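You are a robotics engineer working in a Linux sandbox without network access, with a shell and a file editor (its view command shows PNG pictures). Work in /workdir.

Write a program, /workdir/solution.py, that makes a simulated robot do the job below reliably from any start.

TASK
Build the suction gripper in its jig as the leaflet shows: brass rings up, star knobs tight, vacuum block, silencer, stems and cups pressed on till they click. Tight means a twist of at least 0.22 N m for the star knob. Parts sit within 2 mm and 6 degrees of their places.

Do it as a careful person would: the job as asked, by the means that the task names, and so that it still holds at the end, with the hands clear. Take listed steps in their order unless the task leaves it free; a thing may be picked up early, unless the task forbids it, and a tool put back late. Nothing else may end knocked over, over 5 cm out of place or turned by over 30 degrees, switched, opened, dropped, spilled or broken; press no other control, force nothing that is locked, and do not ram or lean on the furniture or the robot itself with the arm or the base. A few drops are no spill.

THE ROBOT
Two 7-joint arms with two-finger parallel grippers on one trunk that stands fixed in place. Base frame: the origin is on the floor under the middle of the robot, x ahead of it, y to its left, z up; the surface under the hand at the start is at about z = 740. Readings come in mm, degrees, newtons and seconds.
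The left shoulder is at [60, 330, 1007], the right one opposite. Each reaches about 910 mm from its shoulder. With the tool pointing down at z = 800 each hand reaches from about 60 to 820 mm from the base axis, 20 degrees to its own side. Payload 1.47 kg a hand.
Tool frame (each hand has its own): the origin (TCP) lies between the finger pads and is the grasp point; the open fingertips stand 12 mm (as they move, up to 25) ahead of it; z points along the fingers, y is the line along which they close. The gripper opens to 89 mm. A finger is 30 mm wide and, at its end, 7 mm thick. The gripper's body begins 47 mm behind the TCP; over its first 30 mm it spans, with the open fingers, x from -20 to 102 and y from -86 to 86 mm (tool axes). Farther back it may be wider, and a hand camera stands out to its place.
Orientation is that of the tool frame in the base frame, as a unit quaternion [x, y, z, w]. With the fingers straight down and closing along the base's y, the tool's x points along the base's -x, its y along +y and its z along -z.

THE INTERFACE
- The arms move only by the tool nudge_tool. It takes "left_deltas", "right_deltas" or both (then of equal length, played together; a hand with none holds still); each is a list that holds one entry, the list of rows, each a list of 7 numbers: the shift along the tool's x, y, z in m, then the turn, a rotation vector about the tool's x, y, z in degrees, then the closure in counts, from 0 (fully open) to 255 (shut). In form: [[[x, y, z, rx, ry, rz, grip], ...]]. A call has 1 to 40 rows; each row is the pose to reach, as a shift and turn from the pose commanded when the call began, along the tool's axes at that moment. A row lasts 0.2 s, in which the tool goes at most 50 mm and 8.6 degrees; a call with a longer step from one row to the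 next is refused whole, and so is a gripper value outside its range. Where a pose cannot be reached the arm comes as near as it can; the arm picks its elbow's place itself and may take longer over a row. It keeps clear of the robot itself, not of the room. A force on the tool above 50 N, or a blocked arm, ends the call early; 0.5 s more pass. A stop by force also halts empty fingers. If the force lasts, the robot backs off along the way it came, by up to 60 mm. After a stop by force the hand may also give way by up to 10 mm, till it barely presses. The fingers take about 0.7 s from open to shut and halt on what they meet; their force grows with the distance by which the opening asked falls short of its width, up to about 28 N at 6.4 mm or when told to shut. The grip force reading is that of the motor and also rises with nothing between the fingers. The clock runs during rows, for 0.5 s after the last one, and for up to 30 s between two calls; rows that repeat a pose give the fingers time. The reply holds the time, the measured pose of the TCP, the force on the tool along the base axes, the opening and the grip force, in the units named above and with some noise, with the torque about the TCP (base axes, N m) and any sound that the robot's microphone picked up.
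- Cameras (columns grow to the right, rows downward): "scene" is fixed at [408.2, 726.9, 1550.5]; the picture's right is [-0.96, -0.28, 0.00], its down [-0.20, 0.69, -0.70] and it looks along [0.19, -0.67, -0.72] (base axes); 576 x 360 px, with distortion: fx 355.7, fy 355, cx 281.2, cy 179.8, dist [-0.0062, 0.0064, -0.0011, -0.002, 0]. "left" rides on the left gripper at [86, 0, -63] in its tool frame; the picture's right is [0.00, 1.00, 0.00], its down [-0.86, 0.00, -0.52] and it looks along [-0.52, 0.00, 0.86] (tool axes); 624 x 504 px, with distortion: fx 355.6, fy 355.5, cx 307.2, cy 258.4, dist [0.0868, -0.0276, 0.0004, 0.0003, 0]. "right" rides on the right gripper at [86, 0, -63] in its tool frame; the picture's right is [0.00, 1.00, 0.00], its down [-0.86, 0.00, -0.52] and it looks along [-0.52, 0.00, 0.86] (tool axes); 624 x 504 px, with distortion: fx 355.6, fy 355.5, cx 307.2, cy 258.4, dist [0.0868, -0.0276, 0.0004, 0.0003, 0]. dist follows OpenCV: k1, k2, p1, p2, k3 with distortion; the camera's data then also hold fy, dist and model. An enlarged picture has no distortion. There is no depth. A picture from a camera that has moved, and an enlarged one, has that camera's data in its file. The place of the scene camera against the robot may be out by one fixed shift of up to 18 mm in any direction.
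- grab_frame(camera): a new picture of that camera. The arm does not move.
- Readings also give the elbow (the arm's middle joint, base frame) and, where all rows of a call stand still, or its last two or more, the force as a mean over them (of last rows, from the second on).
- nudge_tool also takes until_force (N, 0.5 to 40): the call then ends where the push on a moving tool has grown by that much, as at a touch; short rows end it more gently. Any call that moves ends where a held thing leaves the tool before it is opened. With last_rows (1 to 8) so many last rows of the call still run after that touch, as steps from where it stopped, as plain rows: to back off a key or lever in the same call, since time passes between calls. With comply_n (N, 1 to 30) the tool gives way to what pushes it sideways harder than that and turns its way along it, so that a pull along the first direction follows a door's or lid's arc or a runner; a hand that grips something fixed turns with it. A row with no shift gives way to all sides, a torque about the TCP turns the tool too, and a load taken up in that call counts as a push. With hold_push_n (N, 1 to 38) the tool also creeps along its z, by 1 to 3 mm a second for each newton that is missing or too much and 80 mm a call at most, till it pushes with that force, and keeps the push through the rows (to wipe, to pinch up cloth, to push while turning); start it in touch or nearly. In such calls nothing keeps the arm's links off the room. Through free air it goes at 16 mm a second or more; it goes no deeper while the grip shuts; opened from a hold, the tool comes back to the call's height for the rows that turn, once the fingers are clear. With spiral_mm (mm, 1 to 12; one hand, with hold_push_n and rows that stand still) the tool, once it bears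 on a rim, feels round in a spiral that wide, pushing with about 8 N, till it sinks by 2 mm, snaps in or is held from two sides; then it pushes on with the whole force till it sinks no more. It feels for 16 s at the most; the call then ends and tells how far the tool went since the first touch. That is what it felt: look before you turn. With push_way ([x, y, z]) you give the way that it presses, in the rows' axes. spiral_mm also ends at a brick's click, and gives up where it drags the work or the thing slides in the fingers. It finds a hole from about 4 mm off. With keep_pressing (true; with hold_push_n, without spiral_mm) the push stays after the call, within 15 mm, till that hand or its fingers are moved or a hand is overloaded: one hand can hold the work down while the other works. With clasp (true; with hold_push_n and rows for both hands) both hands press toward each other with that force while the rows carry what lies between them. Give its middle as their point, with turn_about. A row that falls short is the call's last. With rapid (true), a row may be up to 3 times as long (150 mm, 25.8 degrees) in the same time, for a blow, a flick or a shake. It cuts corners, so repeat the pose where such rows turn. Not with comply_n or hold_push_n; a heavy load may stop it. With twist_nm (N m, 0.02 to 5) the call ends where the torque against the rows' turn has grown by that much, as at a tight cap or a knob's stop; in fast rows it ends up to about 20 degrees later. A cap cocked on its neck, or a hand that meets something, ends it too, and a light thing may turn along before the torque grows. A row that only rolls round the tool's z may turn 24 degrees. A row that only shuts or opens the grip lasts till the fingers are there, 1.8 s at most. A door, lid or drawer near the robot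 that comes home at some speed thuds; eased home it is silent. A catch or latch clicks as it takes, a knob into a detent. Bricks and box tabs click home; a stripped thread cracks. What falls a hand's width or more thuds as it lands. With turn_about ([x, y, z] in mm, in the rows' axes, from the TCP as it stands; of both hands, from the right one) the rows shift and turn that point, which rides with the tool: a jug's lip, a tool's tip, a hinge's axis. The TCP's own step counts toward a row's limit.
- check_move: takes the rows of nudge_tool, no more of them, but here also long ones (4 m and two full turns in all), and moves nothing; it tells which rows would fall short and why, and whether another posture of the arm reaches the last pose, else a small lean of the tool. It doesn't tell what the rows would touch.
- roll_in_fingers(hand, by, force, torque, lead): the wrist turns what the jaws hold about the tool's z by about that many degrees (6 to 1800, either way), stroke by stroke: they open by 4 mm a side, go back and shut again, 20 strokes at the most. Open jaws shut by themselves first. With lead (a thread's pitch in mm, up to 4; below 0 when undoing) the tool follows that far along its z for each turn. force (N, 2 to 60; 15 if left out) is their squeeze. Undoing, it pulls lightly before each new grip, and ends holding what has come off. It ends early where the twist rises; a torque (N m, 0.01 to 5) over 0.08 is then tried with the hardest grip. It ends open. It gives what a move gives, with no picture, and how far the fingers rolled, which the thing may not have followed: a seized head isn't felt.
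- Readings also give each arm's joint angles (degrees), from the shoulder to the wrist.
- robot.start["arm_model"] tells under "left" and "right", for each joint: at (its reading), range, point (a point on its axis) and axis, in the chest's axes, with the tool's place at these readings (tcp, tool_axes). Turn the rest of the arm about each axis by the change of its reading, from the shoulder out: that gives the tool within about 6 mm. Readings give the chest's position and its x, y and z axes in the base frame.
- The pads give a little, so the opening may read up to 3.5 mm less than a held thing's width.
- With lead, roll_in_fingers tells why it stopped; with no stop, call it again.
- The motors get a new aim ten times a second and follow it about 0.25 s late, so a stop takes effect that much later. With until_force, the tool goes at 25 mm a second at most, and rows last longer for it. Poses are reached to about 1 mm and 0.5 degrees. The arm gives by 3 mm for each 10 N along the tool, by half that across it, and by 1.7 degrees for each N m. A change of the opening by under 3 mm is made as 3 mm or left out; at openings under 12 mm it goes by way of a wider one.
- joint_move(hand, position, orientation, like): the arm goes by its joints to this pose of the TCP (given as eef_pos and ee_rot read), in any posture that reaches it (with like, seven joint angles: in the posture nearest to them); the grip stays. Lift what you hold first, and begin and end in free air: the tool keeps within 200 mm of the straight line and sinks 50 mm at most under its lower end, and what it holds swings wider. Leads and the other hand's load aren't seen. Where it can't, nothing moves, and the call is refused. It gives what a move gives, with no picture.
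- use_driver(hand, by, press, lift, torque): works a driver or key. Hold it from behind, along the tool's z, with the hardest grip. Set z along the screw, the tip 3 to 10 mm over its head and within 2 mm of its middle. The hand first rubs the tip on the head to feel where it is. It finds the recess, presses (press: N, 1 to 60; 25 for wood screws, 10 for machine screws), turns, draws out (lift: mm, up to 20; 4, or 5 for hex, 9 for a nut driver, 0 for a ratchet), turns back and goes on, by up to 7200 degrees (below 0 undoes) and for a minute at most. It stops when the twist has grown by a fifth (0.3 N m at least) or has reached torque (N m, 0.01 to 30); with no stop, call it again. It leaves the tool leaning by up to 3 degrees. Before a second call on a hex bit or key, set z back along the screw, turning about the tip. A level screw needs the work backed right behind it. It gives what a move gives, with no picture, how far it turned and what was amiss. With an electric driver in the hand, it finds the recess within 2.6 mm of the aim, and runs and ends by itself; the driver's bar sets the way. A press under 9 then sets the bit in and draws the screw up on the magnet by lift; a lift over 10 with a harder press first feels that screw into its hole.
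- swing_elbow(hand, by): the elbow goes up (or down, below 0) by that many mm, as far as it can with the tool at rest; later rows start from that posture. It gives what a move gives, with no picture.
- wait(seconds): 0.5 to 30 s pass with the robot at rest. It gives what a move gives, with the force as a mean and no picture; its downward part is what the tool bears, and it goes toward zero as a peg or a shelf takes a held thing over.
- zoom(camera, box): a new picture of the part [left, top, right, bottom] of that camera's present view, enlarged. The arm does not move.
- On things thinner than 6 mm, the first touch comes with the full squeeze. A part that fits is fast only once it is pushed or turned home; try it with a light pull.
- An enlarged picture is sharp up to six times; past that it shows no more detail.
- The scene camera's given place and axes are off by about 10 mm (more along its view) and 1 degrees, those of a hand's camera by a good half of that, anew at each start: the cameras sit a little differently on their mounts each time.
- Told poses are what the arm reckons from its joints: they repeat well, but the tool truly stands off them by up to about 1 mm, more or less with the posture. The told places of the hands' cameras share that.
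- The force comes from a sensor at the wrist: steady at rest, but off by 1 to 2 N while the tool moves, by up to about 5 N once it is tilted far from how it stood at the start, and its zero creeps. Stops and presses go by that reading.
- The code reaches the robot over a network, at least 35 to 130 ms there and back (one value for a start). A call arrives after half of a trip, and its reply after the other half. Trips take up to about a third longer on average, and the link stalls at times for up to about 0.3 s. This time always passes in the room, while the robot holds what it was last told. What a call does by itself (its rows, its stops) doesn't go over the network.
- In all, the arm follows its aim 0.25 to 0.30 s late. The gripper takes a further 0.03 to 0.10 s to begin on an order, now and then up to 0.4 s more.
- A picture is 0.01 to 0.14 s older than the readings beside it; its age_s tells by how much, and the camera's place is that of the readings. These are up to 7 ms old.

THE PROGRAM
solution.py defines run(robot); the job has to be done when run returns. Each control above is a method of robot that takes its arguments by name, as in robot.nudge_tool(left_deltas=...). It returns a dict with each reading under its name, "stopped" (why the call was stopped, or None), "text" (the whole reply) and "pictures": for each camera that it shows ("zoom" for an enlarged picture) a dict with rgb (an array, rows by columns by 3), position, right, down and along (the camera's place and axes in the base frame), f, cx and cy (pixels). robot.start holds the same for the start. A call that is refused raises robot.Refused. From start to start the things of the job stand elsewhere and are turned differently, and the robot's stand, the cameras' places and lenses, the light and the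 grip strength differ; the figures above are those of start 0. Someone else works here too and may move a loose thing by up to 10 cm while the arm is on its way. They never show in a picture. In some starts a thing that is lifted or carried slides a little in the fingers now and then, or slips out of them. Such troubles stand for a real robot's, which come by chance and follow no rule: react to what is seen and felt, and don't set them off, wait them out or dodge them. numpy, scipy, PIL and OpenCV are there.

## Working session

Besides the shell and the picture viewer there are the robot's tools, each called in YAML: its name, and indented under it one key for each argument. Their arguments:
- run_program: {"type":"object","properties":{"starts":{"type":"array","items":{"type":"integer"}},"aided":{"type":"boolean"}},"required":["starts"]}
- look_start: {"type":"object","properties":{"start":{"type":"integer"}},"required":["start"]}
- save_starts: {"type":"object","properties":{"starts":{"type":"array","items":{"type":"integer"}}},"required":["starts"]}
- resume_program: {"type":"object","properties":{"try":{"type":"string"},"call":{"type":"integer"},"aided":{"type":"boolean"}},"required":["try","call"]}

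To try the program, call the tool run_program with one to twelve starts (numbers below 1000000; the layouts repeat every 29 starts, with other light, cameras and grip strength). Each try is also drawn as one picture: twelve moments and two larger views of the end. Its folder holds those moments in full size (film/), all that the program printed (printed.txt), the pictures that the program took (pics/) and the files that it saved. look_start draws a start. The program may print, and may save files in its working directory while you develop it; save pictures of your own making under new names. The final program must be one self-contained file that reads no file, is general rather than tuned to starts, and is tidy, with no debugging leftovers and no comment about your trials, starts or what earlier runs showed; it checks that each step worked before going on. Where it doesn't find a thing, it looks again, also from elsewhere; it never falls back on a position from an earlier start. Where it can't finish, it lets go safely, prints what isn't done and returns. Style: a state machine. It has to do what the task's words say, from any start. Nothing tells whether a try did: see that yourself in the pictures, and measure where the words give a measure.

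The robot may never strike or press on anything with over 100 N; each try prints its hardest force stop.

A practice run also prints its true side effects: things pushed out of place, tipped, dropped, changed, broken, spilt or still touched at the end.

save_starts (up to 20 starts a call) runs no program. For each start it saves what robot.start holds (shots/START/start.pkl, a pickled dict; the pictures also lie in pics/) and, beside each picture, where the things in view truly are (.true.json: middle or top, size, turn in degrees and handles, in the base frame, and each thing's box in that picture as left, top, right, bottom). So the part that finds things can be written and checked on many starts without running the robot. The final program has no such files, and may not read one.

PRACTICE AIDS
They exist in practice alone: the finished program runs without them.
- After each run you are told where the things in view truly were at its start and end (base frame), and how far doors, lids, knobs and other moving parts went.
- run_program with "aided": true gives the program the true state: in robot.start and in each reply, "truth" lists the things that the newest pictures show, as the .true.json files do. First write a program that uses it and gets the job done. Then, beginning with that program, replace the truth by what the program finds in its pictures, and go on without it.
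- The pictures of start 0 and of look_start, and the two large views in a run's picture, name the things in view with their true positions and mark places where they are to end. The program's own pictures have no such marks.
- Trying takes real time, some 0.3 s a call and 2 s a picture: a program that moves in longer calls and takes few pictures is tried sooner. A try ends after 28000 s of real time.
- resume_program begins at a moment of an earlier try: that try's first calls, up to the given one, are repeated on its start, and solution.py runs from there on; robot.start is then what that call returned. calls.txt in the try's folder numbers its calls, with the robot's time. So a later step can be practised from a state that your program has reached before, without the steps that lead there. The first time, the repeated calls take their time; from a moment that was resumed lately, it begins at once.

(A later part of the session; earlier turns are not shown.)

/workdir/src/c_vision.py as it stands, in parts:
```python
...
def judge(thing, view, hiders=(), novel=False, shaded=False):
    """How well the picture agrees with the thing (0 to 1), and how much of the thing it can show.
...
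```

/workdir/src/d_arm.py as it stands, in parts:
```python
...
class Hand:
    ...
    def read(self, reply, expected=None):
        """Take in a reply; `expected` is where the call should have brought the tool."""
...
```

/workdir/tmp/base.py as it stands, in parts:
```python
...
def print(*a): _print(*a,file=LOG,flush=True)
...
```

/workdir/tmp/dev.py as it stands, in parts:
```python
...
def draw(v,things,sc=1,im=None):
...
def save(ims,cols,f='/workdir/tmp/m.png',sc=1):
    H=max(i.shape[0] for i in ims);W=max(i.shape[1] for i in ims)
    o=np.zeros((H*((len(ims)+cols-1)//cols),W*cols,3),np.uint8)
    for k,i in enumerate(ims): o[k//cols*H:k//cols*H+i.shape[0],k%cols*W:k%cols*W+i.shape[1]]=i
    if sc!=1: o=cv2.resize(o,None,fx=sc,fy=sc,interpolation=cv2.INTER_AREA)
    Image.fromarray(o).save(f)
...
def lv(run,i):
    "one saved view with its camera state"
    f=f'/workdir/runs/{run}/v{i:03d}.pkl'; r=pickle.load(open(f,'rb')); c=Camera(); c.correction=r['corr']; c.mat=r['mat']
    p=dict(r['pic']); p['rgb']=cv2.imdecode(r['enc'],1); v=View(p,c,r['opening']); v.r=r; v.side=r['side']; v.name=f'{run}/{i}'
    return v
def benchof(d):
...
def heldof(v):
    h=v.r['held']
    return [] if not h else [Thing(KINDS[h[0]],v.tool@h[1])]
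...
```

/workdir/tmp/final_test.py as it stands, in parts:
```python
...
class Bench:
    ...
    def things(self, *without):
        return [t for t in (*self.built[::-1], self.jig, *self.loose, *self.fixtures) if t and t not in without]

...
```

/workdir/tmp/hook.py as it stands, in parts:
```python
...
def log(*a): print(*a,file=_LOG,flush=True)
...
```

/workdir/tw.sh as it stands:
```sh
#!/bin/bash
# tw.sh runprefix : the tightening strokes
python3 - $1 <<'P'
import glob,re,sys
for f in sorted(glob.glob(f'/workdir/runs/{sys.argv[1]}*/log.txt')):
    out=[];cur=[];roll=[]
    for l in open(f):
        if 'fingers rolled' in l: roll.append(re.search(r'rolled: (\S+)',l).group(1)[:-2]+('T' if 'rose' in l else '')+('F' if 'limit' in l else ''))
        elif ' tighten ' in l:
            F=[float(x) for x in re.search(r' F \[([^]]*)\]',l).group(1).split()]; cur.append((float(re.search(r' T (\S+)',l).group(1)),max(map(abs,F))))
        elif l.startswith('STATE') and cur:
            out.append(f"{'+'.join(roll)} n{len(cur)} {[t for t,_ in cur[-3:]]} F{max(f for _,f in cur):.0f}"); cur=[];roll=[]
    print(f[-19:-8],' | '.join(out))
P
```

run_program:
  starts: [85,86,87,88,89,105,110]

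```text
start 85: the program ran to its end; ended at 1361 s after 774 calls; force stops 0; side effects: none; picture: runs/064_start85/film.png
truly, at the start (base frame, mm): main beam middle [427.0, 136.0, 769.0], turned -8.0 degrees; cross arm middle [619.0, 381.0, 746.0], turned -177.0 degrees; cross arm middle [503.0, 427.0, 746.0], turned 177.0 degrees; cup stem middle [604.0, -306.0, 749.0], turned -36.0 degrees; suction cup middle [522.0, -250.0, 751.0], turned -155.0 degrees; cup stem middle [458.0, -324.0, 749.0], turned 168.0 degrees; suction cup middle [665.0, -361.0, 751.0], turned -57.0 degrees; star knob middle [337.0, 277.0, 751.0], turned 118.0 degrees; cup stem middle [654.0, 106.0, 749.0], turned 153.0 degrees; suction cup middle [638.0, -139.0, 751.0], turned -169.0 degrees; cup stem middle [430.0, -450.0, 749.0], turned -31.0 degrees; suction cup middle [510.0, -175.0, 751.0], turned -130.0 degrees; star knob middle [363.0, 393.0, 751.0], turned 58.0 degrees; vacuum block middle [408.0, -237.0, 752.0], turned 113.0 degrees; silencer middle [331.0, -57.0, 748.0], turned 122.0 degrees
truly, at the end (base frame, mm): main beam middle [520.0, 0.0, 783.0], turned -91.0 degrees; cross arm middle [519.0, -85.0, 796.0], turned 90.0 degrees; cross arm middle [521.0, 85.0, 796.0], turned 90.0 degrees; cup stem middle [451.0, 86.0, 815.0], turned -132.0 degrees; suction cup middle [449.0, -85.0, 842.0], turned -157.0 degrees; cup stem middle [589.0, -85.0, 815.0], turned -101.0 degrees; suction cup middle [451.0, 86.0, 842.0], turned -57.0 degrees; star knob middle [519.0, -85.0, 813.0], turned 77.0 degrees; cup stem middle [591.0, 85.0, 815.0], turned 63.0 degrees; suction cup middle [589.0, -85.0, 842.0], turned -170.0 degrees; cup stem middle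 [449.0, -85.0, 815.0], turned 109.0 degrees; suction cup middle [591.0, 85.0, 842.0], turned 170.0 degrees; star knob middle [521.0, 85.0, 813.0], turned 15.0 degrees; vacuum block middle [520.0, 0.0, 802.0], turned 89.0 degrees; silencer middle [520.0, 0.0, 823.0], turned 165.0 degrees
The suction gripper is built.

start 86: the program ran to its end; ended at 1275 s after 749 calls; force stops 0; side effects: none; picture: runs/064_start86/film.png
truly, at the start (base frame, mm): main beam middle [384.0, 155.0, 769.0], turned 86.0 degrees; cross arm middle [646.0, 285.0, 746.0], turned -111.0 degrees; cross arm middle [642.0, 529.0, 746.0], turned -174.0 degrees; cup stem middle [579.0, -177.0, 749.0], turned -95.0 degrees; suction cup middle [704.0, 33.0, 751.0], turned 74.0 degrees; cup stem middle [484.0, -217.0, 749.0], turned 168.0 degrees; suction cup middle [370.0, -6.0, 751.0], turned 166.0 degrees; star knob middle [628.0, 388.0, 751.0], turned -76.0 degrees; cup stem middle [727.0, -230.0, 749.0], turned -168.0 degrees; suction cup middle [645.0, 98.0, 751.0], turned -1.0 degrees; cup stem middle [419.0, -95.0, 749.0], turned -165.0 degrees; suction cup middle [491.0, -334.0, 751.0], turned -10.0 degrees; star knob middle [682.0, 165.0, 751.0], turned 87.0 degrees; vacuum block middle [479.0, -88.0, 752.0], turned -122.0 degrees; silencer middle [687.0, -98.0, 748.0], turned -1.0 degrees
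truly, at the end (base frame, mm): main beam middle [570.0, 50.0, 783.0], turned 90.0 degrees; cross arm middle [571.0, -35.0, 796.0], turned -90.0 degrees; cross arm middle [570.0, 135.0, 796.0], turned 90.0 degrees; cup stem middle [500.0, 135.0, 815.0], turned 162.0 degrees; suction cup middle [640.0, 135.0, 842.0], turned 75.0 degrees; cup stem middle [640.0, 135.0, 815.0], turned 83.0 degrees; suction cup middle [641.0, -34.0, 842.0], turned 167.0 degrees; star knob middle [570.0, 135.0, 813.0], turned -58.0 degrees; cup stem middle [501.0, -35.0, 815.0], turned -81.0 degrees; suction cup middle [500.0, 135.0, 842.0], turned -10.0 degrees; cup stem middle [641.0, -34.0, 815.0], turned -93.0 degrees; suction cup middle [501.0, -35.0, 842.0], turned -10.0 degrees; star knob middle [571.0, -35.0, 813.0], turned 82.0 degrees; vacuum block middle [570.0, 50.0, 802.0], turned 90.0 degrees; silencer middle [570.0, 50.0, 823.0], turned 166.0 degrees
The suction gripper is built.

start 87: the program ran to its end; ended at 1363 s after 803 calls; force stops 0; side effects: none; picture: runs/064_start87/film.png
truly, at the start (base frame, mm): main beam middle [543.0, 333.0, 769.0], turned 84.0 degrees; cross arm middle [714.0, 187.0, 746.0], turned -131.0 degrees; cross arm middle [847.0, 394.0, 746.0], turned 155.0 degrees; cup stem middle [740.0, -317.0, 749.0], turned -76.0 degrees; suction cup middle [783.0, -76.0, 751.0], turned -116.0 degrees; cup stem middle [473.0, -315.0, 749.0], turned 98.0 degrees; suction cup middle [727.0, -400.0, 751.0], turned -54.0 degrees; star knob middle [460.0, 64.0, 751.0], turned -134.0 degrees; cup stem middle [770.0, -160.0, 749.0], turned -64.0 degrees; suction cup middle [529.0, -65.0, 751.0], turned -42.0 degrees; cup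 stem middle [449.0, -69.0, 749.0], turned 150.0 degrees; suction cup middle [478.0, -179.0, 751.0], turned 17.0 degrees; star knob middle [708.0, -40.0, 751.0], turned -77.0 degrees; vacuum block middle [631.0, -492.0, 752.0], turned 147.0 degrees; silencer middle [832.0, -247.0, 748.0], turned -33.0 degrees
truly, at the end (base frame, mm): main beam middle [620.0, 0.0, 783.0], turned 90.0 degrees; cross arm middle [620.0, -85.0, 796.0], turned -90.0 degrees; cross arm middle [620.0, 85.0, 796.0], turned 90.0 degrees; cup stem middle [550.0, -84.0, 815.0], turned 122.0 degrees; suction cup middle [550.0, 85.0, 842.0], turned -116.0 degrees; cup stem middle [690.0, 85.0, 815.0], turned -101.0 degrees; suction cup middle [550.0, -84.0, 842.0], turned -55.0 degrees; star knob middle [620.0, 85.0, 813.0], turned -165.0 degrees; cup stem middle [550.0, 85.0, 815.0], turned -172.0 degrees; suction cup middle [690.0, -85.0, 842.0], turned -41.0 degrees; cup stem middle [690.0, -85.0, 815.0], turned -116.0 degrees; suction cup middle [690.0, 85.0, 842.0], turned 32.0 degrees; star knob middle [620.0, -85.0, 813.0], turned -104.0 degrees; vacuum block middle [620.0, 0.0, 802.0], turned -90.0 degrees; silencer middle [620.0, 0.0, 823.0], turned -91.0 degrees
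The suction gripper is built.

start 88: the program ran to its end; ended at 1326 s after 760 calls; force stops 0; side effects: none; picture: runs/064_start88/film.png
truly, at the start (base frame, mm): main beam middle [360.0, 133.0, 769.0], turned -140.0 degrees; cross arm middle [453.0, 296.0, 746.0], turned -94.0 degrees; cross arm middle [578.0, 354.0, 746.0], turned 8.0 degrees; cup stem middle [579.0, -356.0, 749.0], turned -91.0 degrees; suction cup middle [551.0, 118.0, 751.0], turned 114.0 degrees; cup stem middle [278.0, 2.0, 749.0], turned -171.0 degrees; suction cup middle [600.0, -114.0, 751.0], turned 63.0 degrees; star knob middle [537.0, 489.0, 751.0], turned 61.0 degrees; cup stem middle [660.0, -146.0, 749.0], turned -177.0 degrees; suction cup middle [421.0, -183.0, 751.0], turned 35.0 degrees; cup stem middle [437.0, -278.0, 749.0], turned 173.0 degrees; suction cup middle [285.0, -223.0, 751.0], turned 90.0 degrees; star knob middle [315.0, 274.0, 751.0], turned 104.0 degrees; vacuum block middle [360.0, -155.0, 752.0], turned -85.0 degrees; silencer middle [584.0, -12.0, 748.0], turned -139.0 degrees; gripper leaflet middle [748.0, 146.0, 873.0], turned -92.0 degrees
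truly, at the end (base frame, mm): main beam middle [470.0, 50.0, 783.0], turned -90.0 degrees; cross arm middle [470.0, -35.0, 796.0], turned 90.0 degrees; cross arm middle [471.0, 135.0, 796.0], turned -90.0 degrees; cup stem middle [401.0, 135.0, 815.0], turned -130.0 degrees; suction cup middle [401.0, 135.0, 842.0], turned -171.0 degrees; cup stem middle [541.0, 135.0, 815.0], turned 87.0 degrees; suction cup middle [540.0, -35.0, 842.0], turned 64.0 degrees; star knob middle [470.0, 135.0, 813.0], turned 16.0 degrees; cup stem middle [400.0, -35.0, 815.0], turned 132.0 degrees; suction cup middle [541.0, 135.0, 842.0], turned 33.0 degrees; cup stem middle [540.0, -35.0, 815.0], turned -101.0 degrees; suction cup middle [400.0, -35.0, 842.0], turned 89.0 degrees; star knob middle [470.0, -35.0, 813.0], turned 75.0 degrees; vacuum block middle [470.0, 50.0, 802.0], turned 89.0 degrees; silencer middle [470.0, 50.0, 823.0], turned 145.0 degrees
The suction gripper is built.

start 89: the program ran to its end; ended at 1367 s after 805 calls; force stops 0; side effects: none; picture: runs/064_start89/film.png
truly, at the start (base frame, mm): main beam middle [287.0, 124.0, 769.0], turned -102.0 degrees; cross arm middle [583.0, 82.0, 746.0], turned 175.0 degrees; cross arm middle [441.0, 339.0, 746.0], turned 5.0 degrees; cup stem middle [420.0, -365.0, 749.0], turned -159.0 degrees; suction cup middle [597.0, -177.0, 751.0], turned -100.0 degrees; cup stem middle [351.0, -256.0, 749.0], turned 147.0 degrees; suction cup middle [345.0, -348.0, 751.0], turned -62.0 degrees; cup stem middle [273.0, -249.0, 749.0], turned -117.0 degrees; suction cup middle [592.0, -364.0, 751.0], turned 151.0 degrees; cup stem middle [493.0, -201.0, 749.0], turned 143.0 degrees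; suction cup middle [307.0, -141.0, 751.0], turned 146.0 degrees; star knob middle [372.0, 361.0, 751.0], turned -175.0 degrees; vacuum block middle [325.0, -66.0, 752.0], turned 20.0 degrees; silencer middle [414.0, -430.0, 748.0], turned -117.0 degrees; gripper leaflet middle [781.0, -148.0, 873.0], turned -82.0 degrees
truly, at the end (base frame, mm): main beam middle [470.0, -50.0, 783.0], turned -90.0 degrees; cross arm middle [470.0, -135.0, 796.0], turned -90.0 degrees; cross arm middle [470.0, 35.0, 796.0], turned 90.0 degrees; cup stem middle [400.0, 35.0, 815.0], turned 135.0 degrees; suction cup middle [540.0, -135.0, 842.0], turned -101.0 degrees; cup stem middle [540.0, -135.0, 815.0], turned -101.0 degrees; suction cup middle [400.0, 35.0, 842.0], turned -62.0 degrees; star knob middle [471.0, 35.0, 813.0], turned -48.0 degrees; cup stem middle [540.0, 35.0, 815.0], turned 59.0 degrees; suction cup middle [400.0, -135.0, 842.0], turned 150.0 degrees; cup stem middle [400.0, -135.0, 815.0], turned 130.0 degrees; suction cup middle [540.0, 35.0, 842.0], turned 145.0 degrees; star knob middle [470.0, -135.0, 813.0], turned 136.0 degrees; vacuum block middle [470.0, -50.0, 802.0], turned 89.0 degrees; silencer middle [470.0, -50.0, 823.0], turned -180.0 degrees
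The suction gripper is built.

start 105: the program ran to its end; ended at 1415 s after 784 calls; force stops 0; side effects: none; picture: runs/064_start105/film.png
truly, at the start (base frame, mm): main beam middle [617.0, 461.0, 769.0], turned -31.0 degrees; cross arm middle [645.0, 183.0, 746.0], turned -112.0 degrees; cross arm middle [473.0, 264.0, 746.0], turned -29.0 degrees; cup stem middle [576.0, -217.0, 749.0], turned -108.0 degrees; suction cup middle [380.0, 36.0, 751.0], turned -88.0 degrees; cup stem middle [495.0, -337.0, 749.0], turned 46.0 degrees; suction cup middle [435.0, -382.0, 751.0], turned -69.0 degrees; star knob middle [647.0, 322.0, 751.0], turned 171.0 degrees; cup stem middle [453.0, 101.0, 749.0], turned -161.0 degrees; suction cup middle [461.0, -157.0, 751.0], turned 17.0 degrees; cup stem middle [693.0, -383.0, 749.0], turned -26.0 degrees; suction cup middle [384.0, -151.0, 751.0], turned 90.0 degrees; star knob middle [693.0, 49.0, 751.0], turned 92.0 degrees; vacuum block middle [434.0, -49.0, 752.0], turned 71.0 degrees; silencer middle [654.0, -294.0, 748.0], turned 65.0 degrees
truly, at the end (base frame, mm): main beam middle [570.0, 0.0, 783.0], turned 90.0 degrees; cross arm middle [569.0, -85.0, 796.0], turned 90.0 degrees; cross arm middle [571.0, 85.0, 796.0], turned -90.0 degrees; cup stem middle [501.0, 85.0, 815.0], turned 162.0 degrees; suction cup middle [641.0, 85.0, 842.0], turned -58.0 degrees; cup stem middle [641.0, 85.0, 815.0], turned -74.0 degrees; suction cup middle [501.0, 85.0, 842.0], turned -69.0 degrees; star knob middle [571.0, 85.0, 813.0], turned 135.0 degrees; cup stem middle [639.0, -85.0, 815.0], turned -105.0 degrees; suction cup middle [639.0, -85.0, 842.0], turned 17.0 degrees; cup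 stem middle [499.0, -85.0, 815.0], turned 131.0 degrees; suction cup middle [499.0, -85.0, 842.0], turned 90.0 degrees; star knob middle [570.0, -85.0, 813.0], turned 75.0 degrees; vacuum block middle [570.0, 0.0, 802.0], turned 89.0 degrees; silencer middle [570.0, 0.0, 823.0], turned 145.0 degrees
The suction gripper is built.

start 110: the program ran to its end; ended at 1385 s after 760 calls; force stops 0; side effects: none; picture: runs/064_start110/film.png
truly, at the start (base frame, mm): main beam middle [640.0, 344.0, 769.0], turned 87.0 degrees; cross arm middle [580.0, 41.0, 746.0], turned 10.0 degrees; cross arm middle [329.0, 124.0, 746.0], turned -153.0 degrees; cup stem middle [263.0, -84.0, 749.0], turned -169.0 degrees; suction cup middle [359.0, -35.0, 751.0], turned -71.0 degrees; cup stem middle [642.0, -331.0, 749.0], turned -23.0 degrees; suction cup middle [618.0, -128.0, 751.0], turned -61.0 degrees; star knob middle [492.0, 236.0, 751.0], turned 72.0 degrees; cup stem middle [307.0, -313.0, 749.0], turned -125.0 degrees; suction cup middle [369.0, -343.0, 751.0], turned 13.0 degrees; cup stem middle [299.0, -171.0, 749.0], turned -132.0 degrees; suction cup middle [550.0, -101.0, 751.0], turned -82.0 degrees; star knob middle [513.0, 177.0, 751.0], turned 87.0 degrees; vacuum block middle [385.0, -247.0, 752.0], turned 104.0 degrees; silencer middle [529.0, -149.0, 748.0], turned -125.0 degrees; gripper leaflet middle [808.0, 61.0, 873.0], turned -95.0 degrees
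truly, at the end (base frame, mm): main beam middle [470.0, 0.0, 783.0], turned -91.0 degrees; cross arm middle [469.0, -85.0, 796.0], turned -90.0 degrees; cross arm middle [471.0, 85.0, 796.0], turned -91.0 degrees; cup stem middle [539.0, -85.0, 815.0], turned -79.0 degrees; suction cup middle [541.0, 84.0, 842.0], turned -72.0 degrees; cup stem middle [401.0, 86.0, 815.0], turned -146.0 degrees; suction cup middle [539.0, -85.0, 842.0], turned -62.0 degrees; star knob middle [471.0, 85.0, 813.0], turned 17.0 degrees; cup stem middle [399.0, -84.0, 815.0], turned 130.0 degrees; suction cup middle [401.0, 86.0, 842.0], turned 12.0 degrees; cup stem middle [541.0, 84.0, 815.0], turned 48.0 degrees; suction cup middle [399.0, -84.0, 842.0], turned -84.0 degrees; star knob middle [469.0, -85.0, 813.0], turned 119.0 degrees; vacuum block middle [470.0, 0.0, 802.0], turned 90.0 degrees; silencer middle [470.0, 0.0, 823.0], turned 145.0 degrees
The suction gripper is built.
```

```bash
cd /workdir; ./dg.sh 064 2>&1 | cut -c1-230; grep -c REFUSED runs/064_*/log.txt | awk -F: '{printf "%s ",$2}'; echo; python3 tmp/tu.py runs/064_* 2>&1 | cut -c1-160 | tail -8; ./tw.sh 064 2>&1 | cut -c1-140 | tail -16
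```

```text
064_start105 finish t=1409.0 call 782 real=1855 cpu=145 rss=396 
   ev [arm@85 the fingers met something on their way t] S@93 T:silencer@307 tight:silencer@307 [cup@631 a part has left its seat] S@642
   h 0.4 -1.5 -0.1 -0.1 0.3 1.3 0.2 -0.5 -0.3 -1.4 -1.3 0.4 0.4 -0.2 -0.0  | N s9! 27 22 24 18 15 22 22 27 18 23
064_start110 finish t=1380.2 call 758 real=1791 cpu=133 rss=388 
   ev T:cup@84 T:silencer@103
   h 0.2 -0.1 -1.0 0.1 1.1 0.8 XX1.2 -0.9 -0.0 -0.4 -1.0 -0.7 0.2 -0.2 0.5  | N 26 13 12 19 14 11 15 19 25 35
064_start85 finish t=1356.2 call 772 real=1762 cpu=115 rss=377 
   ev T:stem@514 tight:stem@514
   h -0.3 0.1 X-0.1 0.2 0.9 0.4 XXXX0.8 -0.5 -0.9 -1.2 -0.9 0.4 -0.1 0.6 0.6  | N 29 26 14 14 16 16 20 29 s1! 34 26
064_start86 finish t=1270.7 call 747 real=1706 cpu=136 rss=379 
   ev 
   h -0.2 0.0 -0.0 -0.3 1.5 0.5 0.4 -1.3 -1.0 -1.1 -1.4 -0.2 XXXX0.4 -0.3 1.1  | N 24 18 21 15 23 26 24 15 24 17
064_start87 finish t=1358.6 call 801 real=1790 cpu=133 rss=378 
   ev T:knob@83 T:stem@542
   h -0.1 -1.2 -0.2 0.4 -0.1 -0.3 -0.2 -1.2 -0.7 -0.1 -0.7 -0.3 -0.2 X0.9 0.4  | N s0! 31 24 20 11 30 22 16 24 19 16
064_start88 finish t=1315.5 call 755 real=1700 cpu=132 rss=390 
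   ev T:silencer@88
   h -0.3 -1.0 0.5 1.4 -0.3 0.6 -0.2 -1.1 -0.3 -0.3 -1.4 -0.9 1.1 0.9 1.1  | N 28 15 15 18 16 20 28 29 26 32
064_start89 finish t=1361.9 call 803 real=1765 cpu=148 rss=383 
   ev T:stem@90 [arm@140 EMPTY] S@151 [block@308 DROP] S@311 T:block@317
   h 0.1 -0.5 -1.3 -0.4 0.4 0.6 1.0 -1.3 -0.8 -0.7 -0.4 -0.4 -0.2 -0.5 0.4  | N 32 20 15 24 18 12 21 20 29 22
0 0 0 0 0 0 0 
064_start86 tilt 0 jig [570.5  49.4] 0.09 q 0.97 rigid [ 0.2 -0.2] 0.34
      worst 1.0
064_start87 tilt 1 jig [620.4   0.7] 0.06 q 0.94 rigid [ 0.1 -0. ] -0.17
      worst 1.2
064_start88 tilt 0 jig [470.7  50.6] 0.16 q 0.91 rigid [ 0.4 -0.1] -0.03
      worst 1.0
064_start89 tilt 1 jig [470.2 -51.2] -0.01 q 0.93 rigid [ 0.1 -0.2] -0.22
      worst 0.7
64_start105 701+701+701 n20 [0.27, 0.32, 0.35] F3 | 701+701+701 n17 [0.29, 0.27, 0.39] F2
64_start110 700+700+700 n18 [0.26, 0.27, 0.37] F3 | 700+701+701 n17 [0.19, 0.25, 0.32] F3
064_start85 701+701+701 n20 [0.18, 0.17, 0.32] F3 | 701+701+701 n17 [0.28, 0.31, 0.35] F3
064_start86 701+701+701 n18 [0.23, 0.27, 0.31] F3 | 701+701+701 n20 [0.23, 0.28, 0.31] F3
064_start87 701+701+701 n19 [0.27, 0.3, 0.36] F3 | 701+701+701 n17 [0.28, 0.31, 0.38] F3
064_start88 701+701+701 n17 [0.25, 0.29, 0.32] F3 | 700+701+701 n16 [0.28, 0.28, 0.35] F3
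064_start89 701+701+701 n16 [0.27, 0.3, 0.33] F4 | 701+701+701 n23 [0.32, 0.31, 0.39] F4
```

```bash
cd /workdir; n=$(grep -n 'SETBACK.*left its seat' runs/064_start105/log.txt | cut -d: -f1); sed -n "$((n-5)),$((n+40))p" runs/064_start105/log.txt | grep -vE '^    [0-9]' | cut -c1-170 | head -30; cat > tmp/t15.py <<'E'
exec(open('tmp/dev.py').read())
import re
L=open('runs/064_start105/log.txt').read().split('\n'); i=next(i for i,l in enumerate(L) if 'SETBACK' in l and 'left its seat' in l)
n=[int(l.split()[1]) for l in L[:i] if l.startswith('      view') and 'zoom' not in l][-1]
v=lv('064_start105',n); B=benchof(v.r['bench']); H=heldof(v)
for s in B.seats[:3]: print(s.kind.name,judge(s.part,v,[*H,*B.things(s.part)]))
save([draw(v,B.things()+H,1.5)],1)
E
python3 tmp/t15.py; grep -n -A32 '^def judge' src/c_vision.py
```

```text
      view 127 left 
      view 128 left zoom
  HELD suction cup shift [ 0.5  0.2 -0.3] turn [ 0.  -0.4  0. ] q 0.61 
  DRIFT [-0.04, 1.22, 0.05, -0.22, 0.19, -0.23] q 0.51 beam [-0.1  0.7  0.  -0.  -0.  -0.4]
SETBACK Setback('a part has left its seat')
STATE recover t=1206.6 call 636 real=1561 cpu=126 rss=396 Setback('a part has left its seat')
STATE set_down t=1209.8 call 637 real=1564 cpu=126 rss=396 
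STATE search t=1217.2 call 642 real=1570 cpu=127 rss=396 
      view 129 left 
      view 130 left zoom
  CONFIRM 
      view 131 left zoom
  FOUND {}  cup:0.90 stem:0.92 stem:0.92 stem:0.90 stem:0.93 ncer:0.83 lock:0.98 knob:0.94 knob:0.96  arm:0.97  arm:0.80 beam:0.92 jig:0.77  cup:0.95  cup:0.74  cup:1.00 
STATE choose t=1221.3 call 647 real=1581 cpu=132 rss=396 
STATE inspect t=1221.3 call 647 real=1581 cpu=132 rss=396 
      view 132 left 
      view 133 left zoom
  DRIFT [0.55, 1.4, -0.26, -0.31, -0.02, -0.2] q 0.56 beam 
  SEATED q 0.84 
  MISFIT main beam [0.6 0.  0.  0.1]
STATE choose t=1232.4 call 652 real=1589 cpu=133 rss=396 
STATE pick t=1232.4 call 652 real=1589 cpu=134 rss=396 suction cup l at [690. 161. 751.] q 1.00 tilt 0 w 30/42 sw 0 cost 0.0 least 1.0 -> seat [641.  85. 832.] tilt 0 op 
      view 134 left 
      view 135 left zoom
  CONFIRM suction cup  q 0.87 moved 0.7 
STATE insert t=1247.9 call 661 real=1601 cpu=134 rss=396 
main beam (0.19520901143550873, np.float64(0.3278985507246377))
cross arm (0.26592448353767395, np.float64(0.34915254237288135))
cross arm (0.1640467345714569, np.float64(0.4463157894736842))
286:def judge(thing, view, hiders=(), novel=False, shaded=False):
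287-    """How well the picture agrees with the thing (0 to 1), and how much of the thing it can show.
288-
289-    With `novel`, edges that may as well be those of the hiders do not count; with `shaded`, grey may look dark.
290-    """
291-    points, tangents, share = visible_edges(view, thing, hiders)
292-    if novel:
293-        keep = unexplained(view, apply(thing.pose, points), hiders)
294-        points, tangents, share = points[keep], tangents[keep], share * keep.sum() / max(len(keep), 1)
295-    if len(points) < 8:
296-        return 0.0, 0.0
297-    placed = inv(view.pose) @ thing.pose
298-    tolerance = max(1.0, 0.5 * view.scale(thing.centre))
299-    _, _, offsets, weights = match_edges(view, placed, points, tangents, tolerance)
300-    quality = np.mean((np.abs(offsets) < tolerance) * np.minimum(2 * weights, 1))
301-    skin, colours = visible_skin(thing.shape, inv(placed)[:3, 3], 60)
302-    seen = view.shows(apply(thing.pose, skin), hiders) if len(skin) else np.zeros(0, bool)
303-    if seen.sum() > 3:
304-        rgb = 255 * view.sample(view.pixels(apply(placed, skin[seen]))[None]) ** 2
305-        wanted = np.where(colours[seen] == GREY, METAL if shaded else GREY, colours[seen])
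306-        quality *= min(1.0, np.mean(view.colours(rgb) & wanted > 0) / 0.8)
307-    return float(quality), share
308-
309-
310-def spots(view, level, mask, height):
311-    """Where the rays of the marked pixels meet the level plane at that height."""
312-    rays = level.rays(*np.nonzero(mask)) @ view.pose[:3, :3].T
313-    rays = rays[rays[:, 2] < -0.45 * np.linalg.norm(rays, axis=1)]
314-    return view.eye + rays * ((height - view.eye[2]) / rays[:, 2:])
315-
316-
317-def key_spots(view, kind, height, pitch):
318-    """Grid points at which the picture has the colour and the corners to hold the middle of such a thing."""
```

View /workdir/tmp/m.png

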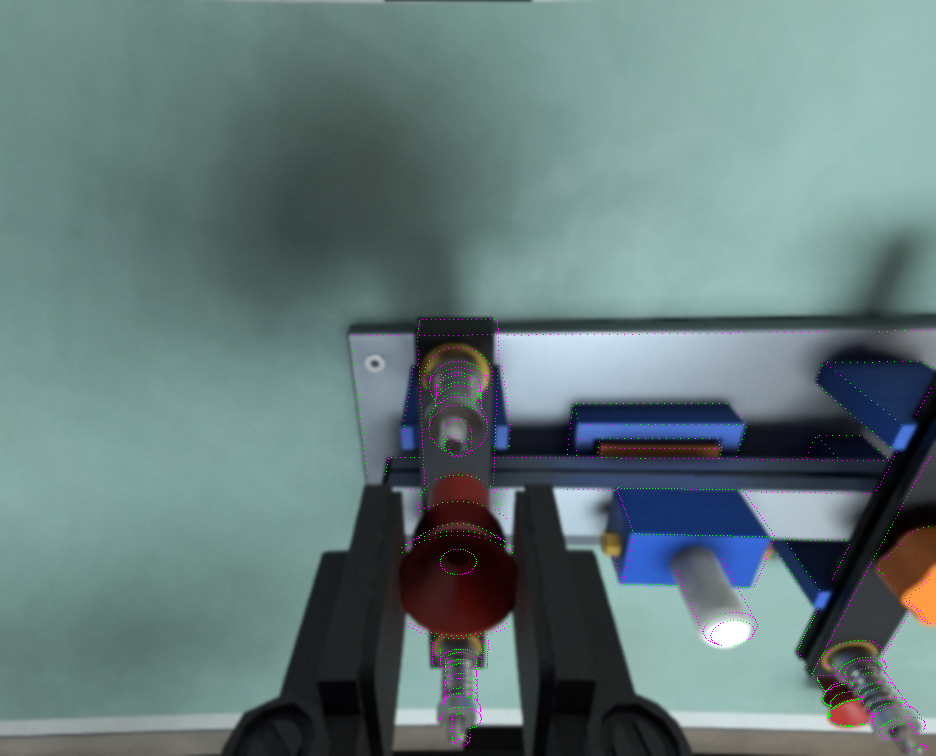

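```bash
cd /workdir; cat src/[a-z]_*.py > solution.py; cp solution.py old/final_065.py; python3 -m py_compile solution.py; wc -l solution.py; awk 'length>120' solution.py; grep -nE 'print\(|open\(|pickle|truth|TODO|debug|trial|\bstart [0-9]|sleep|import ' solution.py; sed -n 1,14p solution.py; python3 - <<'E'
import ast,re
s=open('/workdir/solution.py').read(); t=ast.parse(s); names=set()
for n in ast.walk(t):
    if isinstance(n,(ast.FunctionDef,ast.ClassDef)): names.add(n.name)
for n in t.body:
    if isinstance(n,ast.Assign): names|={x.id for tt in n.targets for x in ast.walk(tt) if isinstance(x,ast.Name)}
    if isinstance(n,(ast.Import,ast.ImportFrom)): names|={a.asname or a.name for a in n.names}
print('unused',[n for n in names if len(re.findall(r'\b'+n+r'\b',s))<2])
E
grep -n '#' solution.py | cut -c1-130
```

```text
2436 solution.py
8:import heapq
9:import itertools
10:from contextlib import suppress
11:from copy import copy
12:from dataclasses import dataclass, replace
13:from enum import Enum, auto
14:from functools import lru_cache
15:from time import process_time
17:import cv2
18:import numpy as np
19:from scipy.optimize import least_squares
20:from scipy.spatial import KDTree
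21:from scipy.spatial.transform import Rotation
2430:                print(f'The {hand.side} hand could not draw back: {trouble}')
2432:        print('Not done: ' + ', '.join(undone) if undone else 'The suction gripper is built.')
"""Builds the suction gripper in its jig, in the order of the leaflet.

The hand cameras are calibrated on the jig, and the parts are found by fitting their edges to the pictures.
Each part is then taken, measured between the fingers, lowered into its seat by eye and by feel, screwed tight
or pressed till it clicks, and looked at once more. `Builder`, at the end, is the state machine that does this.
Lengths are in mm, angles in degrees and forces in newtons; poses are 4 x 4 matrices in the base frame.
"""
import heapq
import itertools
from contextlib import suppress
from copy import copy
from dataclasses import dataclass, replace
from enum import Enum, auto
from functools import lru_cache
unused []
29:# ------------------------------------------------------------------ geometry
217:# ------------------------------------------------------------------ the things, in mm
431:# ------------------------------------------------------------------ vision
1090:# ------------------------------------------------------------------ arms
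1309:# ------------------------------------------------------------------ the bench
1314:# Where to search for each: the region's middle and extent in the jig's frame, the range of turn, and the grain.
1465:# ------------------------------------------------------------------ planning
1943:# ------------------------------------------------------------------ the job
2007:    # -------------------------------------------------------------- getting about
2058:    # -------------------------------------------------------------- finding things
2156:    # -------------------------------------------------------------- carrying
2300:    # -------------------------------------------------------------- fastening and checking
2396:    # -------------------------------------------------------------- when something goes wrong
```

run_program:
  starts: [90,91,92,93,94,95]

```text
start 90: the program ran to its end; ended at 1445 s after 829 calls; force stops 0; side effects: none; picture: runs/065_start90/film.png
truly, at the start (base frame, mm): main beam middle [438.0, -61.0, 769.0], turned -106.0 degrees; cross arm middle [530.0, -34.0, 746.0], turned 171.0 degrees; cross arm middle [724.0, 300.0, 746.0], turned -145.0 degrees; cup stem middle [584.0, -354.0, 749.0], turned -98.0 degrees; suction cup middle [497.0, -431.0, 751.0], turned 79.0 degrees; cup stem middle [765.0, -100.0, 749.0], turned -18.0 degrees; suction cup middle [536.0, -257.0, 751.0], turned -121.0 degrees; star knob middle [764.0, 22.0, 751.0], turned -32.0 degrees; cup stem middle [462.0, -256.0, 749.0], turned -143.0 degrees; suction cup middle [435.0, -329.0, 751.0], turned -72.0 degrees; cup stem middle [506.0, -333.0, 749.0], turned -117.0 degrees; suction cup middle [751.0, -194.0, 751.0], turned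 146.0 degrees; star knob middle [520.0, 337.0, 751.0], turned -105.0 degrees; vacuum block middle [611.0, -544.0, 752.0], turned 92.0 degrees; silencer middle [705.0, -385.0, 748.0], turned 34.0 degrees
truly, at the end (base frame, mm): main beam middle [620.0, -100.0, 783.0], turned -90.0 degrees; cross arm middle [620.0, -185.0, 796.0], turned 90.0 degrees; cross arm middle [619.0, -15.0, 796.0], turned 90.0 degrees; cup stem middle [550.0, -185.0, 815.0], turned 132.0 degrees; suction cup middle [550.0, -185.0, 842.0], turned 78.0 degrees; cup stem middle [689.0, -15.0, 815.0], turned 169.0 degrees; suction cup middle [690.0, -185.0, 842.0], turned -119.0 degrees; star knob middle [621.0, -185.0, 813.0], turned -61.0 degrees; cup stem middle [690.0, -185.0, 815.0], turned -104.0 degrees; suction cup middle [689.0, -15.0, 842.0], turned 64.0 degrees; cup stem middle [549.0, -15.0, 815.0], turned -22.0 degrees; suction cup middle [549.0, -15.0, 842.0], turned 147.0 degrees; star knob middle [619.0, -15.0, 813.0], turned -150.0 degrees; vacuum block middle [620.0, -100.0, 802.0], turned -89.0 degrees; silencer middle [620.0, -100.0, 823.0], turned -125.0 degrees
The suction gripper is built.

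start 91: the program ran to its end; ended at 1727 s after 1006 calls; force stops 0; side effects: none; picture: runs/065_start91/film.png
truly, at the start (base frame, mm): main beam middle [329.0, 245.0, 769.0], turned -78.0 degrees; cross arm middle [464.0, 98.0, 746.0], turned -90.0 degrees; cross arm middle [609.0, 226.0, 746.0], turned 49.0 degrees; cup stem middle [557.0, -395.0, 749.0], turned 120.0 degrees; suction cup middle [300.0, 8.0, 751.0], turned 122.0 degrees; cup stem middle [309.0, -215.0, 749.0], turned -85.0 degrees; suction cup middle [337.0, -111.0, 751.0], turned 130.0 degrees; star knob middle [488.0, 234.0, 751.0], turned 120.0 degrees; cup stem middle [372.0, -439.0, 749.0], turned -150.0 degrees; suction cup middle [312.0, -490.0, 751.0], turned -146.0 degrees; cup stem middle [314.0, -316.0, 749.0], turned -110.0 degrees; suction cup middle [576.0, -505.0, 751.0], turned 25.0 degrees; star knob middle [567.0, -87.0, 751.0], turned -2.0 degrees; vacuum block middle [403.0, -290.0, 752.0], turned -85.0 degrees; silencer middle [473.0, -458.0, 748.0], turned -54.0 degrees; worn cups bin middle [790.0, -550.0, 802.0], turned -90.0 degrees
truly, at the end (base frame, mm): main beam middle [470.0, -100.0, 783.0], turned -91.0 degrees; cross arm middle [469.0, -185.0, 796.0], turned 89.0 degrees; cross arm middle [471.0, -15.0, 796.0], turned -90.0 degrees; cup stem middle [401.0, -14.0, 815.0], turned 118.0 degrees; suction cup middle [541.0, -15.0, 842.0], turned 121.0 degrees; cup stem middle [541.0, -15.0, 815.0], turned 71.0 degrees; suction cup middle [539.0, -185.0, 842.0], turned 130.0 degrees; star knob middle [471.0, -15.0, 813.0], turned 135.0 degrees; cup stem middle [539.0, -185.0, 815.0], turned -101.0 degrees; suction cup middle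 [399.0, -184.0, 842.0], turned -146.0 degrees; cup stem middle [399.0, -184.0, 815.0], turned 118.0 degrees; suction cup middle [401.0, -14.0, 842.0], turned 26.0 degrees; star knob middle [469.0, -185.0, 813.0], turned -48.0 degrees; vacuum block middle [470.0, -100.0, 802.0], turned 90.0 degrees; silencer middle [470.0, -100.0, 823.0], turned 165.0 degrees
The suction gripper is built.

start 92: the program ran to its end; ended at 1502 s after 843 calls; force stops 0; side effects: none; picture: runs/065_start92/film.png
truly, at the start (base frame, mm): main beam middle [367.0, 403.0, 769.0], turned -80.0 degrees; cross arm middle [695.0, 229.0, 746.0], turned 154.0 degrees; cross arm middle [497.0, 366.0, 746.0], turned 124.0 degrees; cup stem middle [453.0, -372.0, 749.0], turned -125.0 degrees; suction cup middle [537.0, -282.0, 751.0], turned -103.0 degrees; cup stem middle [545.0, -199.0, 749.0], turned -69.0 degrees; suction cup middle [705.0, -172.0, 751.0], turned 48.0 degrees; star knob middle [391.0, 186.0, 751.0], turned -136.0 degrees; cup stem middle [679.0, -45.0, 749.0], turned -73.0 degrees; suction cup middle [712.0, 48.0, 751.0], turned -64.0 degrees; cup stem middle [393.0, -5.0, 749.0], turned -153.0 degrees; suction cup middle [428.0, -91.0, 751.0], turned 28.0 degrees; star knob middle [464.0, 525.0, 751.0], turned -172.0 degrees; vacuum block middle [685.0, -275.0, 752.0], turned -17.0 degrees; silencer middle [516.0, -349.0, 748.0], turned -29.0 degrees
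truly, at the end (base frame, mm): main beam middle [570.0, 50.0, 783.0], turned -91.0 degrees; cross arm middle [569.0, -35.0, 796.0], turned -90.0 degrees; cross arm middle [571.0, 135.0, 796.0], turned 90.0 degrees; cup stem middle [501.0, 136.0, 815.0], turned 151.0 degrees; suction cup middle [501.0, 136.0, 842.0], turned -97.0 degrees; cup stem middle [639.0, -35.0, 815.0], turned -105.0 degrees; suction cup middle [499.0, -34.0, 842.0], turned 48.0 degrees; star knob middle [569.0, -35.0, 813.0], turned -165.0 degrees; cup stem middle [499.0, -34.0, 815.0], turned 171.0 degrees; suction cup middle [639.0, -35.0, 842.0], turned -64.0 degrees; cup stem middle [641.0, 135.0, 815.0], turned 86.0 degrees; suction cup middle [641.0, 135.0, 842.0], turned 28.0 degrees; star knob middle [571.0, 135.0, 813.0], turned -163.0 degrees; vacuum block middle [570.0, 50.0, 802.0], turned 90.0 degrees; silencer middle [570.0, 50.0, 823.0], turned 164.0 degrees
The suction gripper is built.

start 93: the program ran to its end; ended at 1384 s after 803 calls; force stops 0; side effects: none; picture: runs/065_start93/film.png
truly, at the start (base frame, mm): main beam middle [373.0, 161.0, 769.0], turned 91.0 degrees; cross arm middle [537.0, 413.0, 746.0], turned -62.0 degrees; cross arm middle [551.0, 269.0, 746.0], turned -129.0 degrees; cup stem middle [492.0, -141.0, 749.0], turned 137.0 degrees; suction cup middle [452.0, 22.0, 751.0], turned -174.0 degrees; cup stem middle [659.0, 44.0, 749.0], turned 104.0 degrees; suction cup middle [477.0, -267.0, 751.0], turned 45.0 degrees; star knob middle [470.0, 111.0, 751.0], turned 152.0 degrees; cup stem middle [669.0, -152.0, 749.0], turned -162.0 degrees; suction cup middle [463.0, -45.0, 751.0], turned 14.0 degrees; cup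 stem middle [399.0, -296.0, 749.0], turned -129.0 degrees; suction cup middle [683.0, -395.0, 751.0], turned -73.0 degrees; star knob middle [663.0, 157.0, 751.0], turned 121.0 degrees; vacuum block middle [679.0, -488.0, 752.0], turned 27.0 degrees; silencer middle [668.0, -74.0, 748.0], turned 30.0 degrees
truly, at the end (base frame, mm): main beam middle [570.0, -50.0, 783.0], turned 90.0 degrees; cross arm middle [570.0, 35.0, 796.0], turned -90.0 degrees; cross arm middle [570.0, -135.0, 796.0], turned 90.0 degrees; cup stem middle [640.0, -135.0, 815.0], turned -116.0 degrees; suction cup middle [640.0, 35.0, 842.0], turned -174.0 degrees; cup stem middle [640.0, 35.0, 815.0], turned 111.0 degrees; suction cup middle [500.0, -134.0, 842.0], turned 45.0 degrees; star knob middle [570.0, -135.0, 813.0], turned 133.0 degrees; cup stem middle [500.0, -134.0, 815.0], turned -109.0 degrees; suction cup middle [640.0, -135.0, 842.0], turned 14.0 degrees; cup stem middle [500.0, 36.0, 815.0], turned 146.0 degrees; suction cup middle [500.0, 36.0, 842.0], turned -73.0 degrees; star knob middle [570.0, 35.0, 813.0], turned 86.0 degrees; vacuum block middle [570.0, -50.0, 802.0], turned 90.0 degrees; silencer middle [570.0, -50.0, 823.0], turned 166.0 degrees
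The suction gripper is built.

start 94: the program ran to its end; ended at 1295 s after 754 calls; force stops 0; side effects: none; picture: runs/065_start94/film.png
truly, at the start (base frame, mm): main beam middle [477.0, 467.0, 769.0], turned 39.0 degrees; cross arm middle [407.0, 80.0, 746.0], turned 163.0 degrees; cross arm middle [762.0, 310.0, 746.0], turned -5.0 degrees; cup stem middle [422.0, -165.0, 749.0], turned -163.0 degrees; suction cup middle [494.0, -181.0, 751.0], turned -88.0 degrees; cup stem middle [563.0, -426.0, 749.0], turned -59.0 degrees; suction cup middle [702.0, -235.0, 751.0], turned -88.0 degrees; star knob middle [680.0, 136.0, 751.0], turned 158.0 degrees; cup stem middle [654.0, -49.0, 749.0], turned -29.0 degrees; suction cup middle [729.0, -90.0, 751.0], turned -14.0 degrees; cup stem middle [364.0, -242.0, 749.0], turned 180.0 degrees; suction cup middle [370.0, -135.0, 751.0], turned 21.0 degrees; star knob middle [506.0, 191.0, 751.0], turned 26.0 degrees; vacuum block middle [434.0, -61.0, 752.0], turned 64.0 degrees; silencer middle [559.0, -297.0, 748.0], turned -46.0 degrees
truly, at the end (base frame, mm): main beam middle [570.0, 0.0, 783.0], turned 90.0 degrees; cross arm middle [570.0, -85.0, 796.0], turned 90.0 degrees; cross arm middle [570.0, 85.0, 796.0], turned -90.0 degrees; cup stem middle [640.0, 85.0, 815.0], turned -86.0 degrees; suction cup middle [640.0, 85.0, 842.0], turned -89.0 degrees; cup stem middle [500.0, -85.0, 815.0], turned 131.0 degrees; suction cup middle [640.0, -85.0, 842.0], turned -88.0 degrees; star knob middle [570.0, -85.0, 813.0], turned 136.0 degrees; cup stem middle [500.0, 84.0, 815.0], turned 122.0 degrees; suction cup middle [500.0, 84.0, 842.0], turned -13.0 degrees; cup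 stem middle [640.0, -85.0, 815.0], turned -115.0 degrees; suction cup middle [500.0, -85.0, 842.0], turned 21.0 degrees; star knob middle [570.0, 85.0, 813.0], turned 16.0 degrees; vacuum block middle [570.0, 0.0, 802.0], turned 90.0 degrees; silencer middle [570.0, 0.0, 823.0], turned 166.0 degrees
The suction gripper is built.

start 95: the program ran to its end; ended at 1356 s after 783 calls; force stops 0; side effects: none; picture: runs/065_start95/film.png
truly, at the start (base frame, mm): main beam middle [391.0, 352.0, 769.0], turned -81.0 degrees; cross arm middle [397.0, -41.0, 746.0], turned 123.0 degrees; cross arm middle [719.0, 45.0, 746.0], turned 11.0 degrees; cup stem middle [736.0, -109.0, 749.0], turned -102.0 degrees; suction cup middle [708.0, -239.0, 751.0], turned -42.0 degrees; cup stem middle [495.0, -251.0, 749.0], turned 164.0 degrees; suction cup middle [373.0, -165.0, 751.0], turned -35.0 degrees; star knob middle [439.0, 112.0, 751.0], turned 36.0 degrees; cup stem middle [476.0, -363.0, 749.0], turned -84.0 degrees; suction cup middle [469.0, -464.0, 751.0], turned 144.0 degrees; cup stem middle [541.0, -257.0, 749.0], turned 167.0 degrees; suction cup middle [474.0, -191.0, 751.0], turned 65.0 degrees; star knob middle [739.0, 424.0, 751.0], turned 53.0 degrees; vacuum block middle [567.0, -453.0, 752.0], turned -121.0 degrees; silencer middle [652.0, -178.0, 748.0], turned -115.0 degrees
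truly, at the end (base frame, mm): main beam middle [570.0, -50.0, 783.0], turned 90.0 degrees; cross arm middle [570.0, -135.0, 796.0], turned 90.0 degrees; cross arm middle [571.0, 35.0, 796.0], turned 90.0 degrees; cup stem middle [501.0, 35.0, 815.0], turned 122.0 degrees; suction cup middle [640.0, -135.0, 842.0], turned -42.0 degrees; cup stem middle [640.0, -135.0, 815.0], turned -116.0 degrees; suction cup middle [500.0, -135.0, 842.0], turned -35.0 degrees; star knob middle [570.0, -135.0, 813.0], turned 17.0 degrees; cup stem middle [500.0, -135.0, 815.0], turned 130.0 degrees; suction cup middle [501.0, 35.0, 842.0], turned 145.0 degrees; cup stem middle [641.0, 35.0, 815.0], turned -63.0 degrees; suction cup middle [641.0, 35.0, 842.0], turned 64.0 degrees; star knob middle [571.0, 35.0, 813.0], turned 18.0 degrees; vacuum block middle [570.0, -50.0, 802.0], turned -89.0 degrees; silencer middle [570.0, -50.0, 823.0], turned -176.0 degrees
The suction gripper is built.
```

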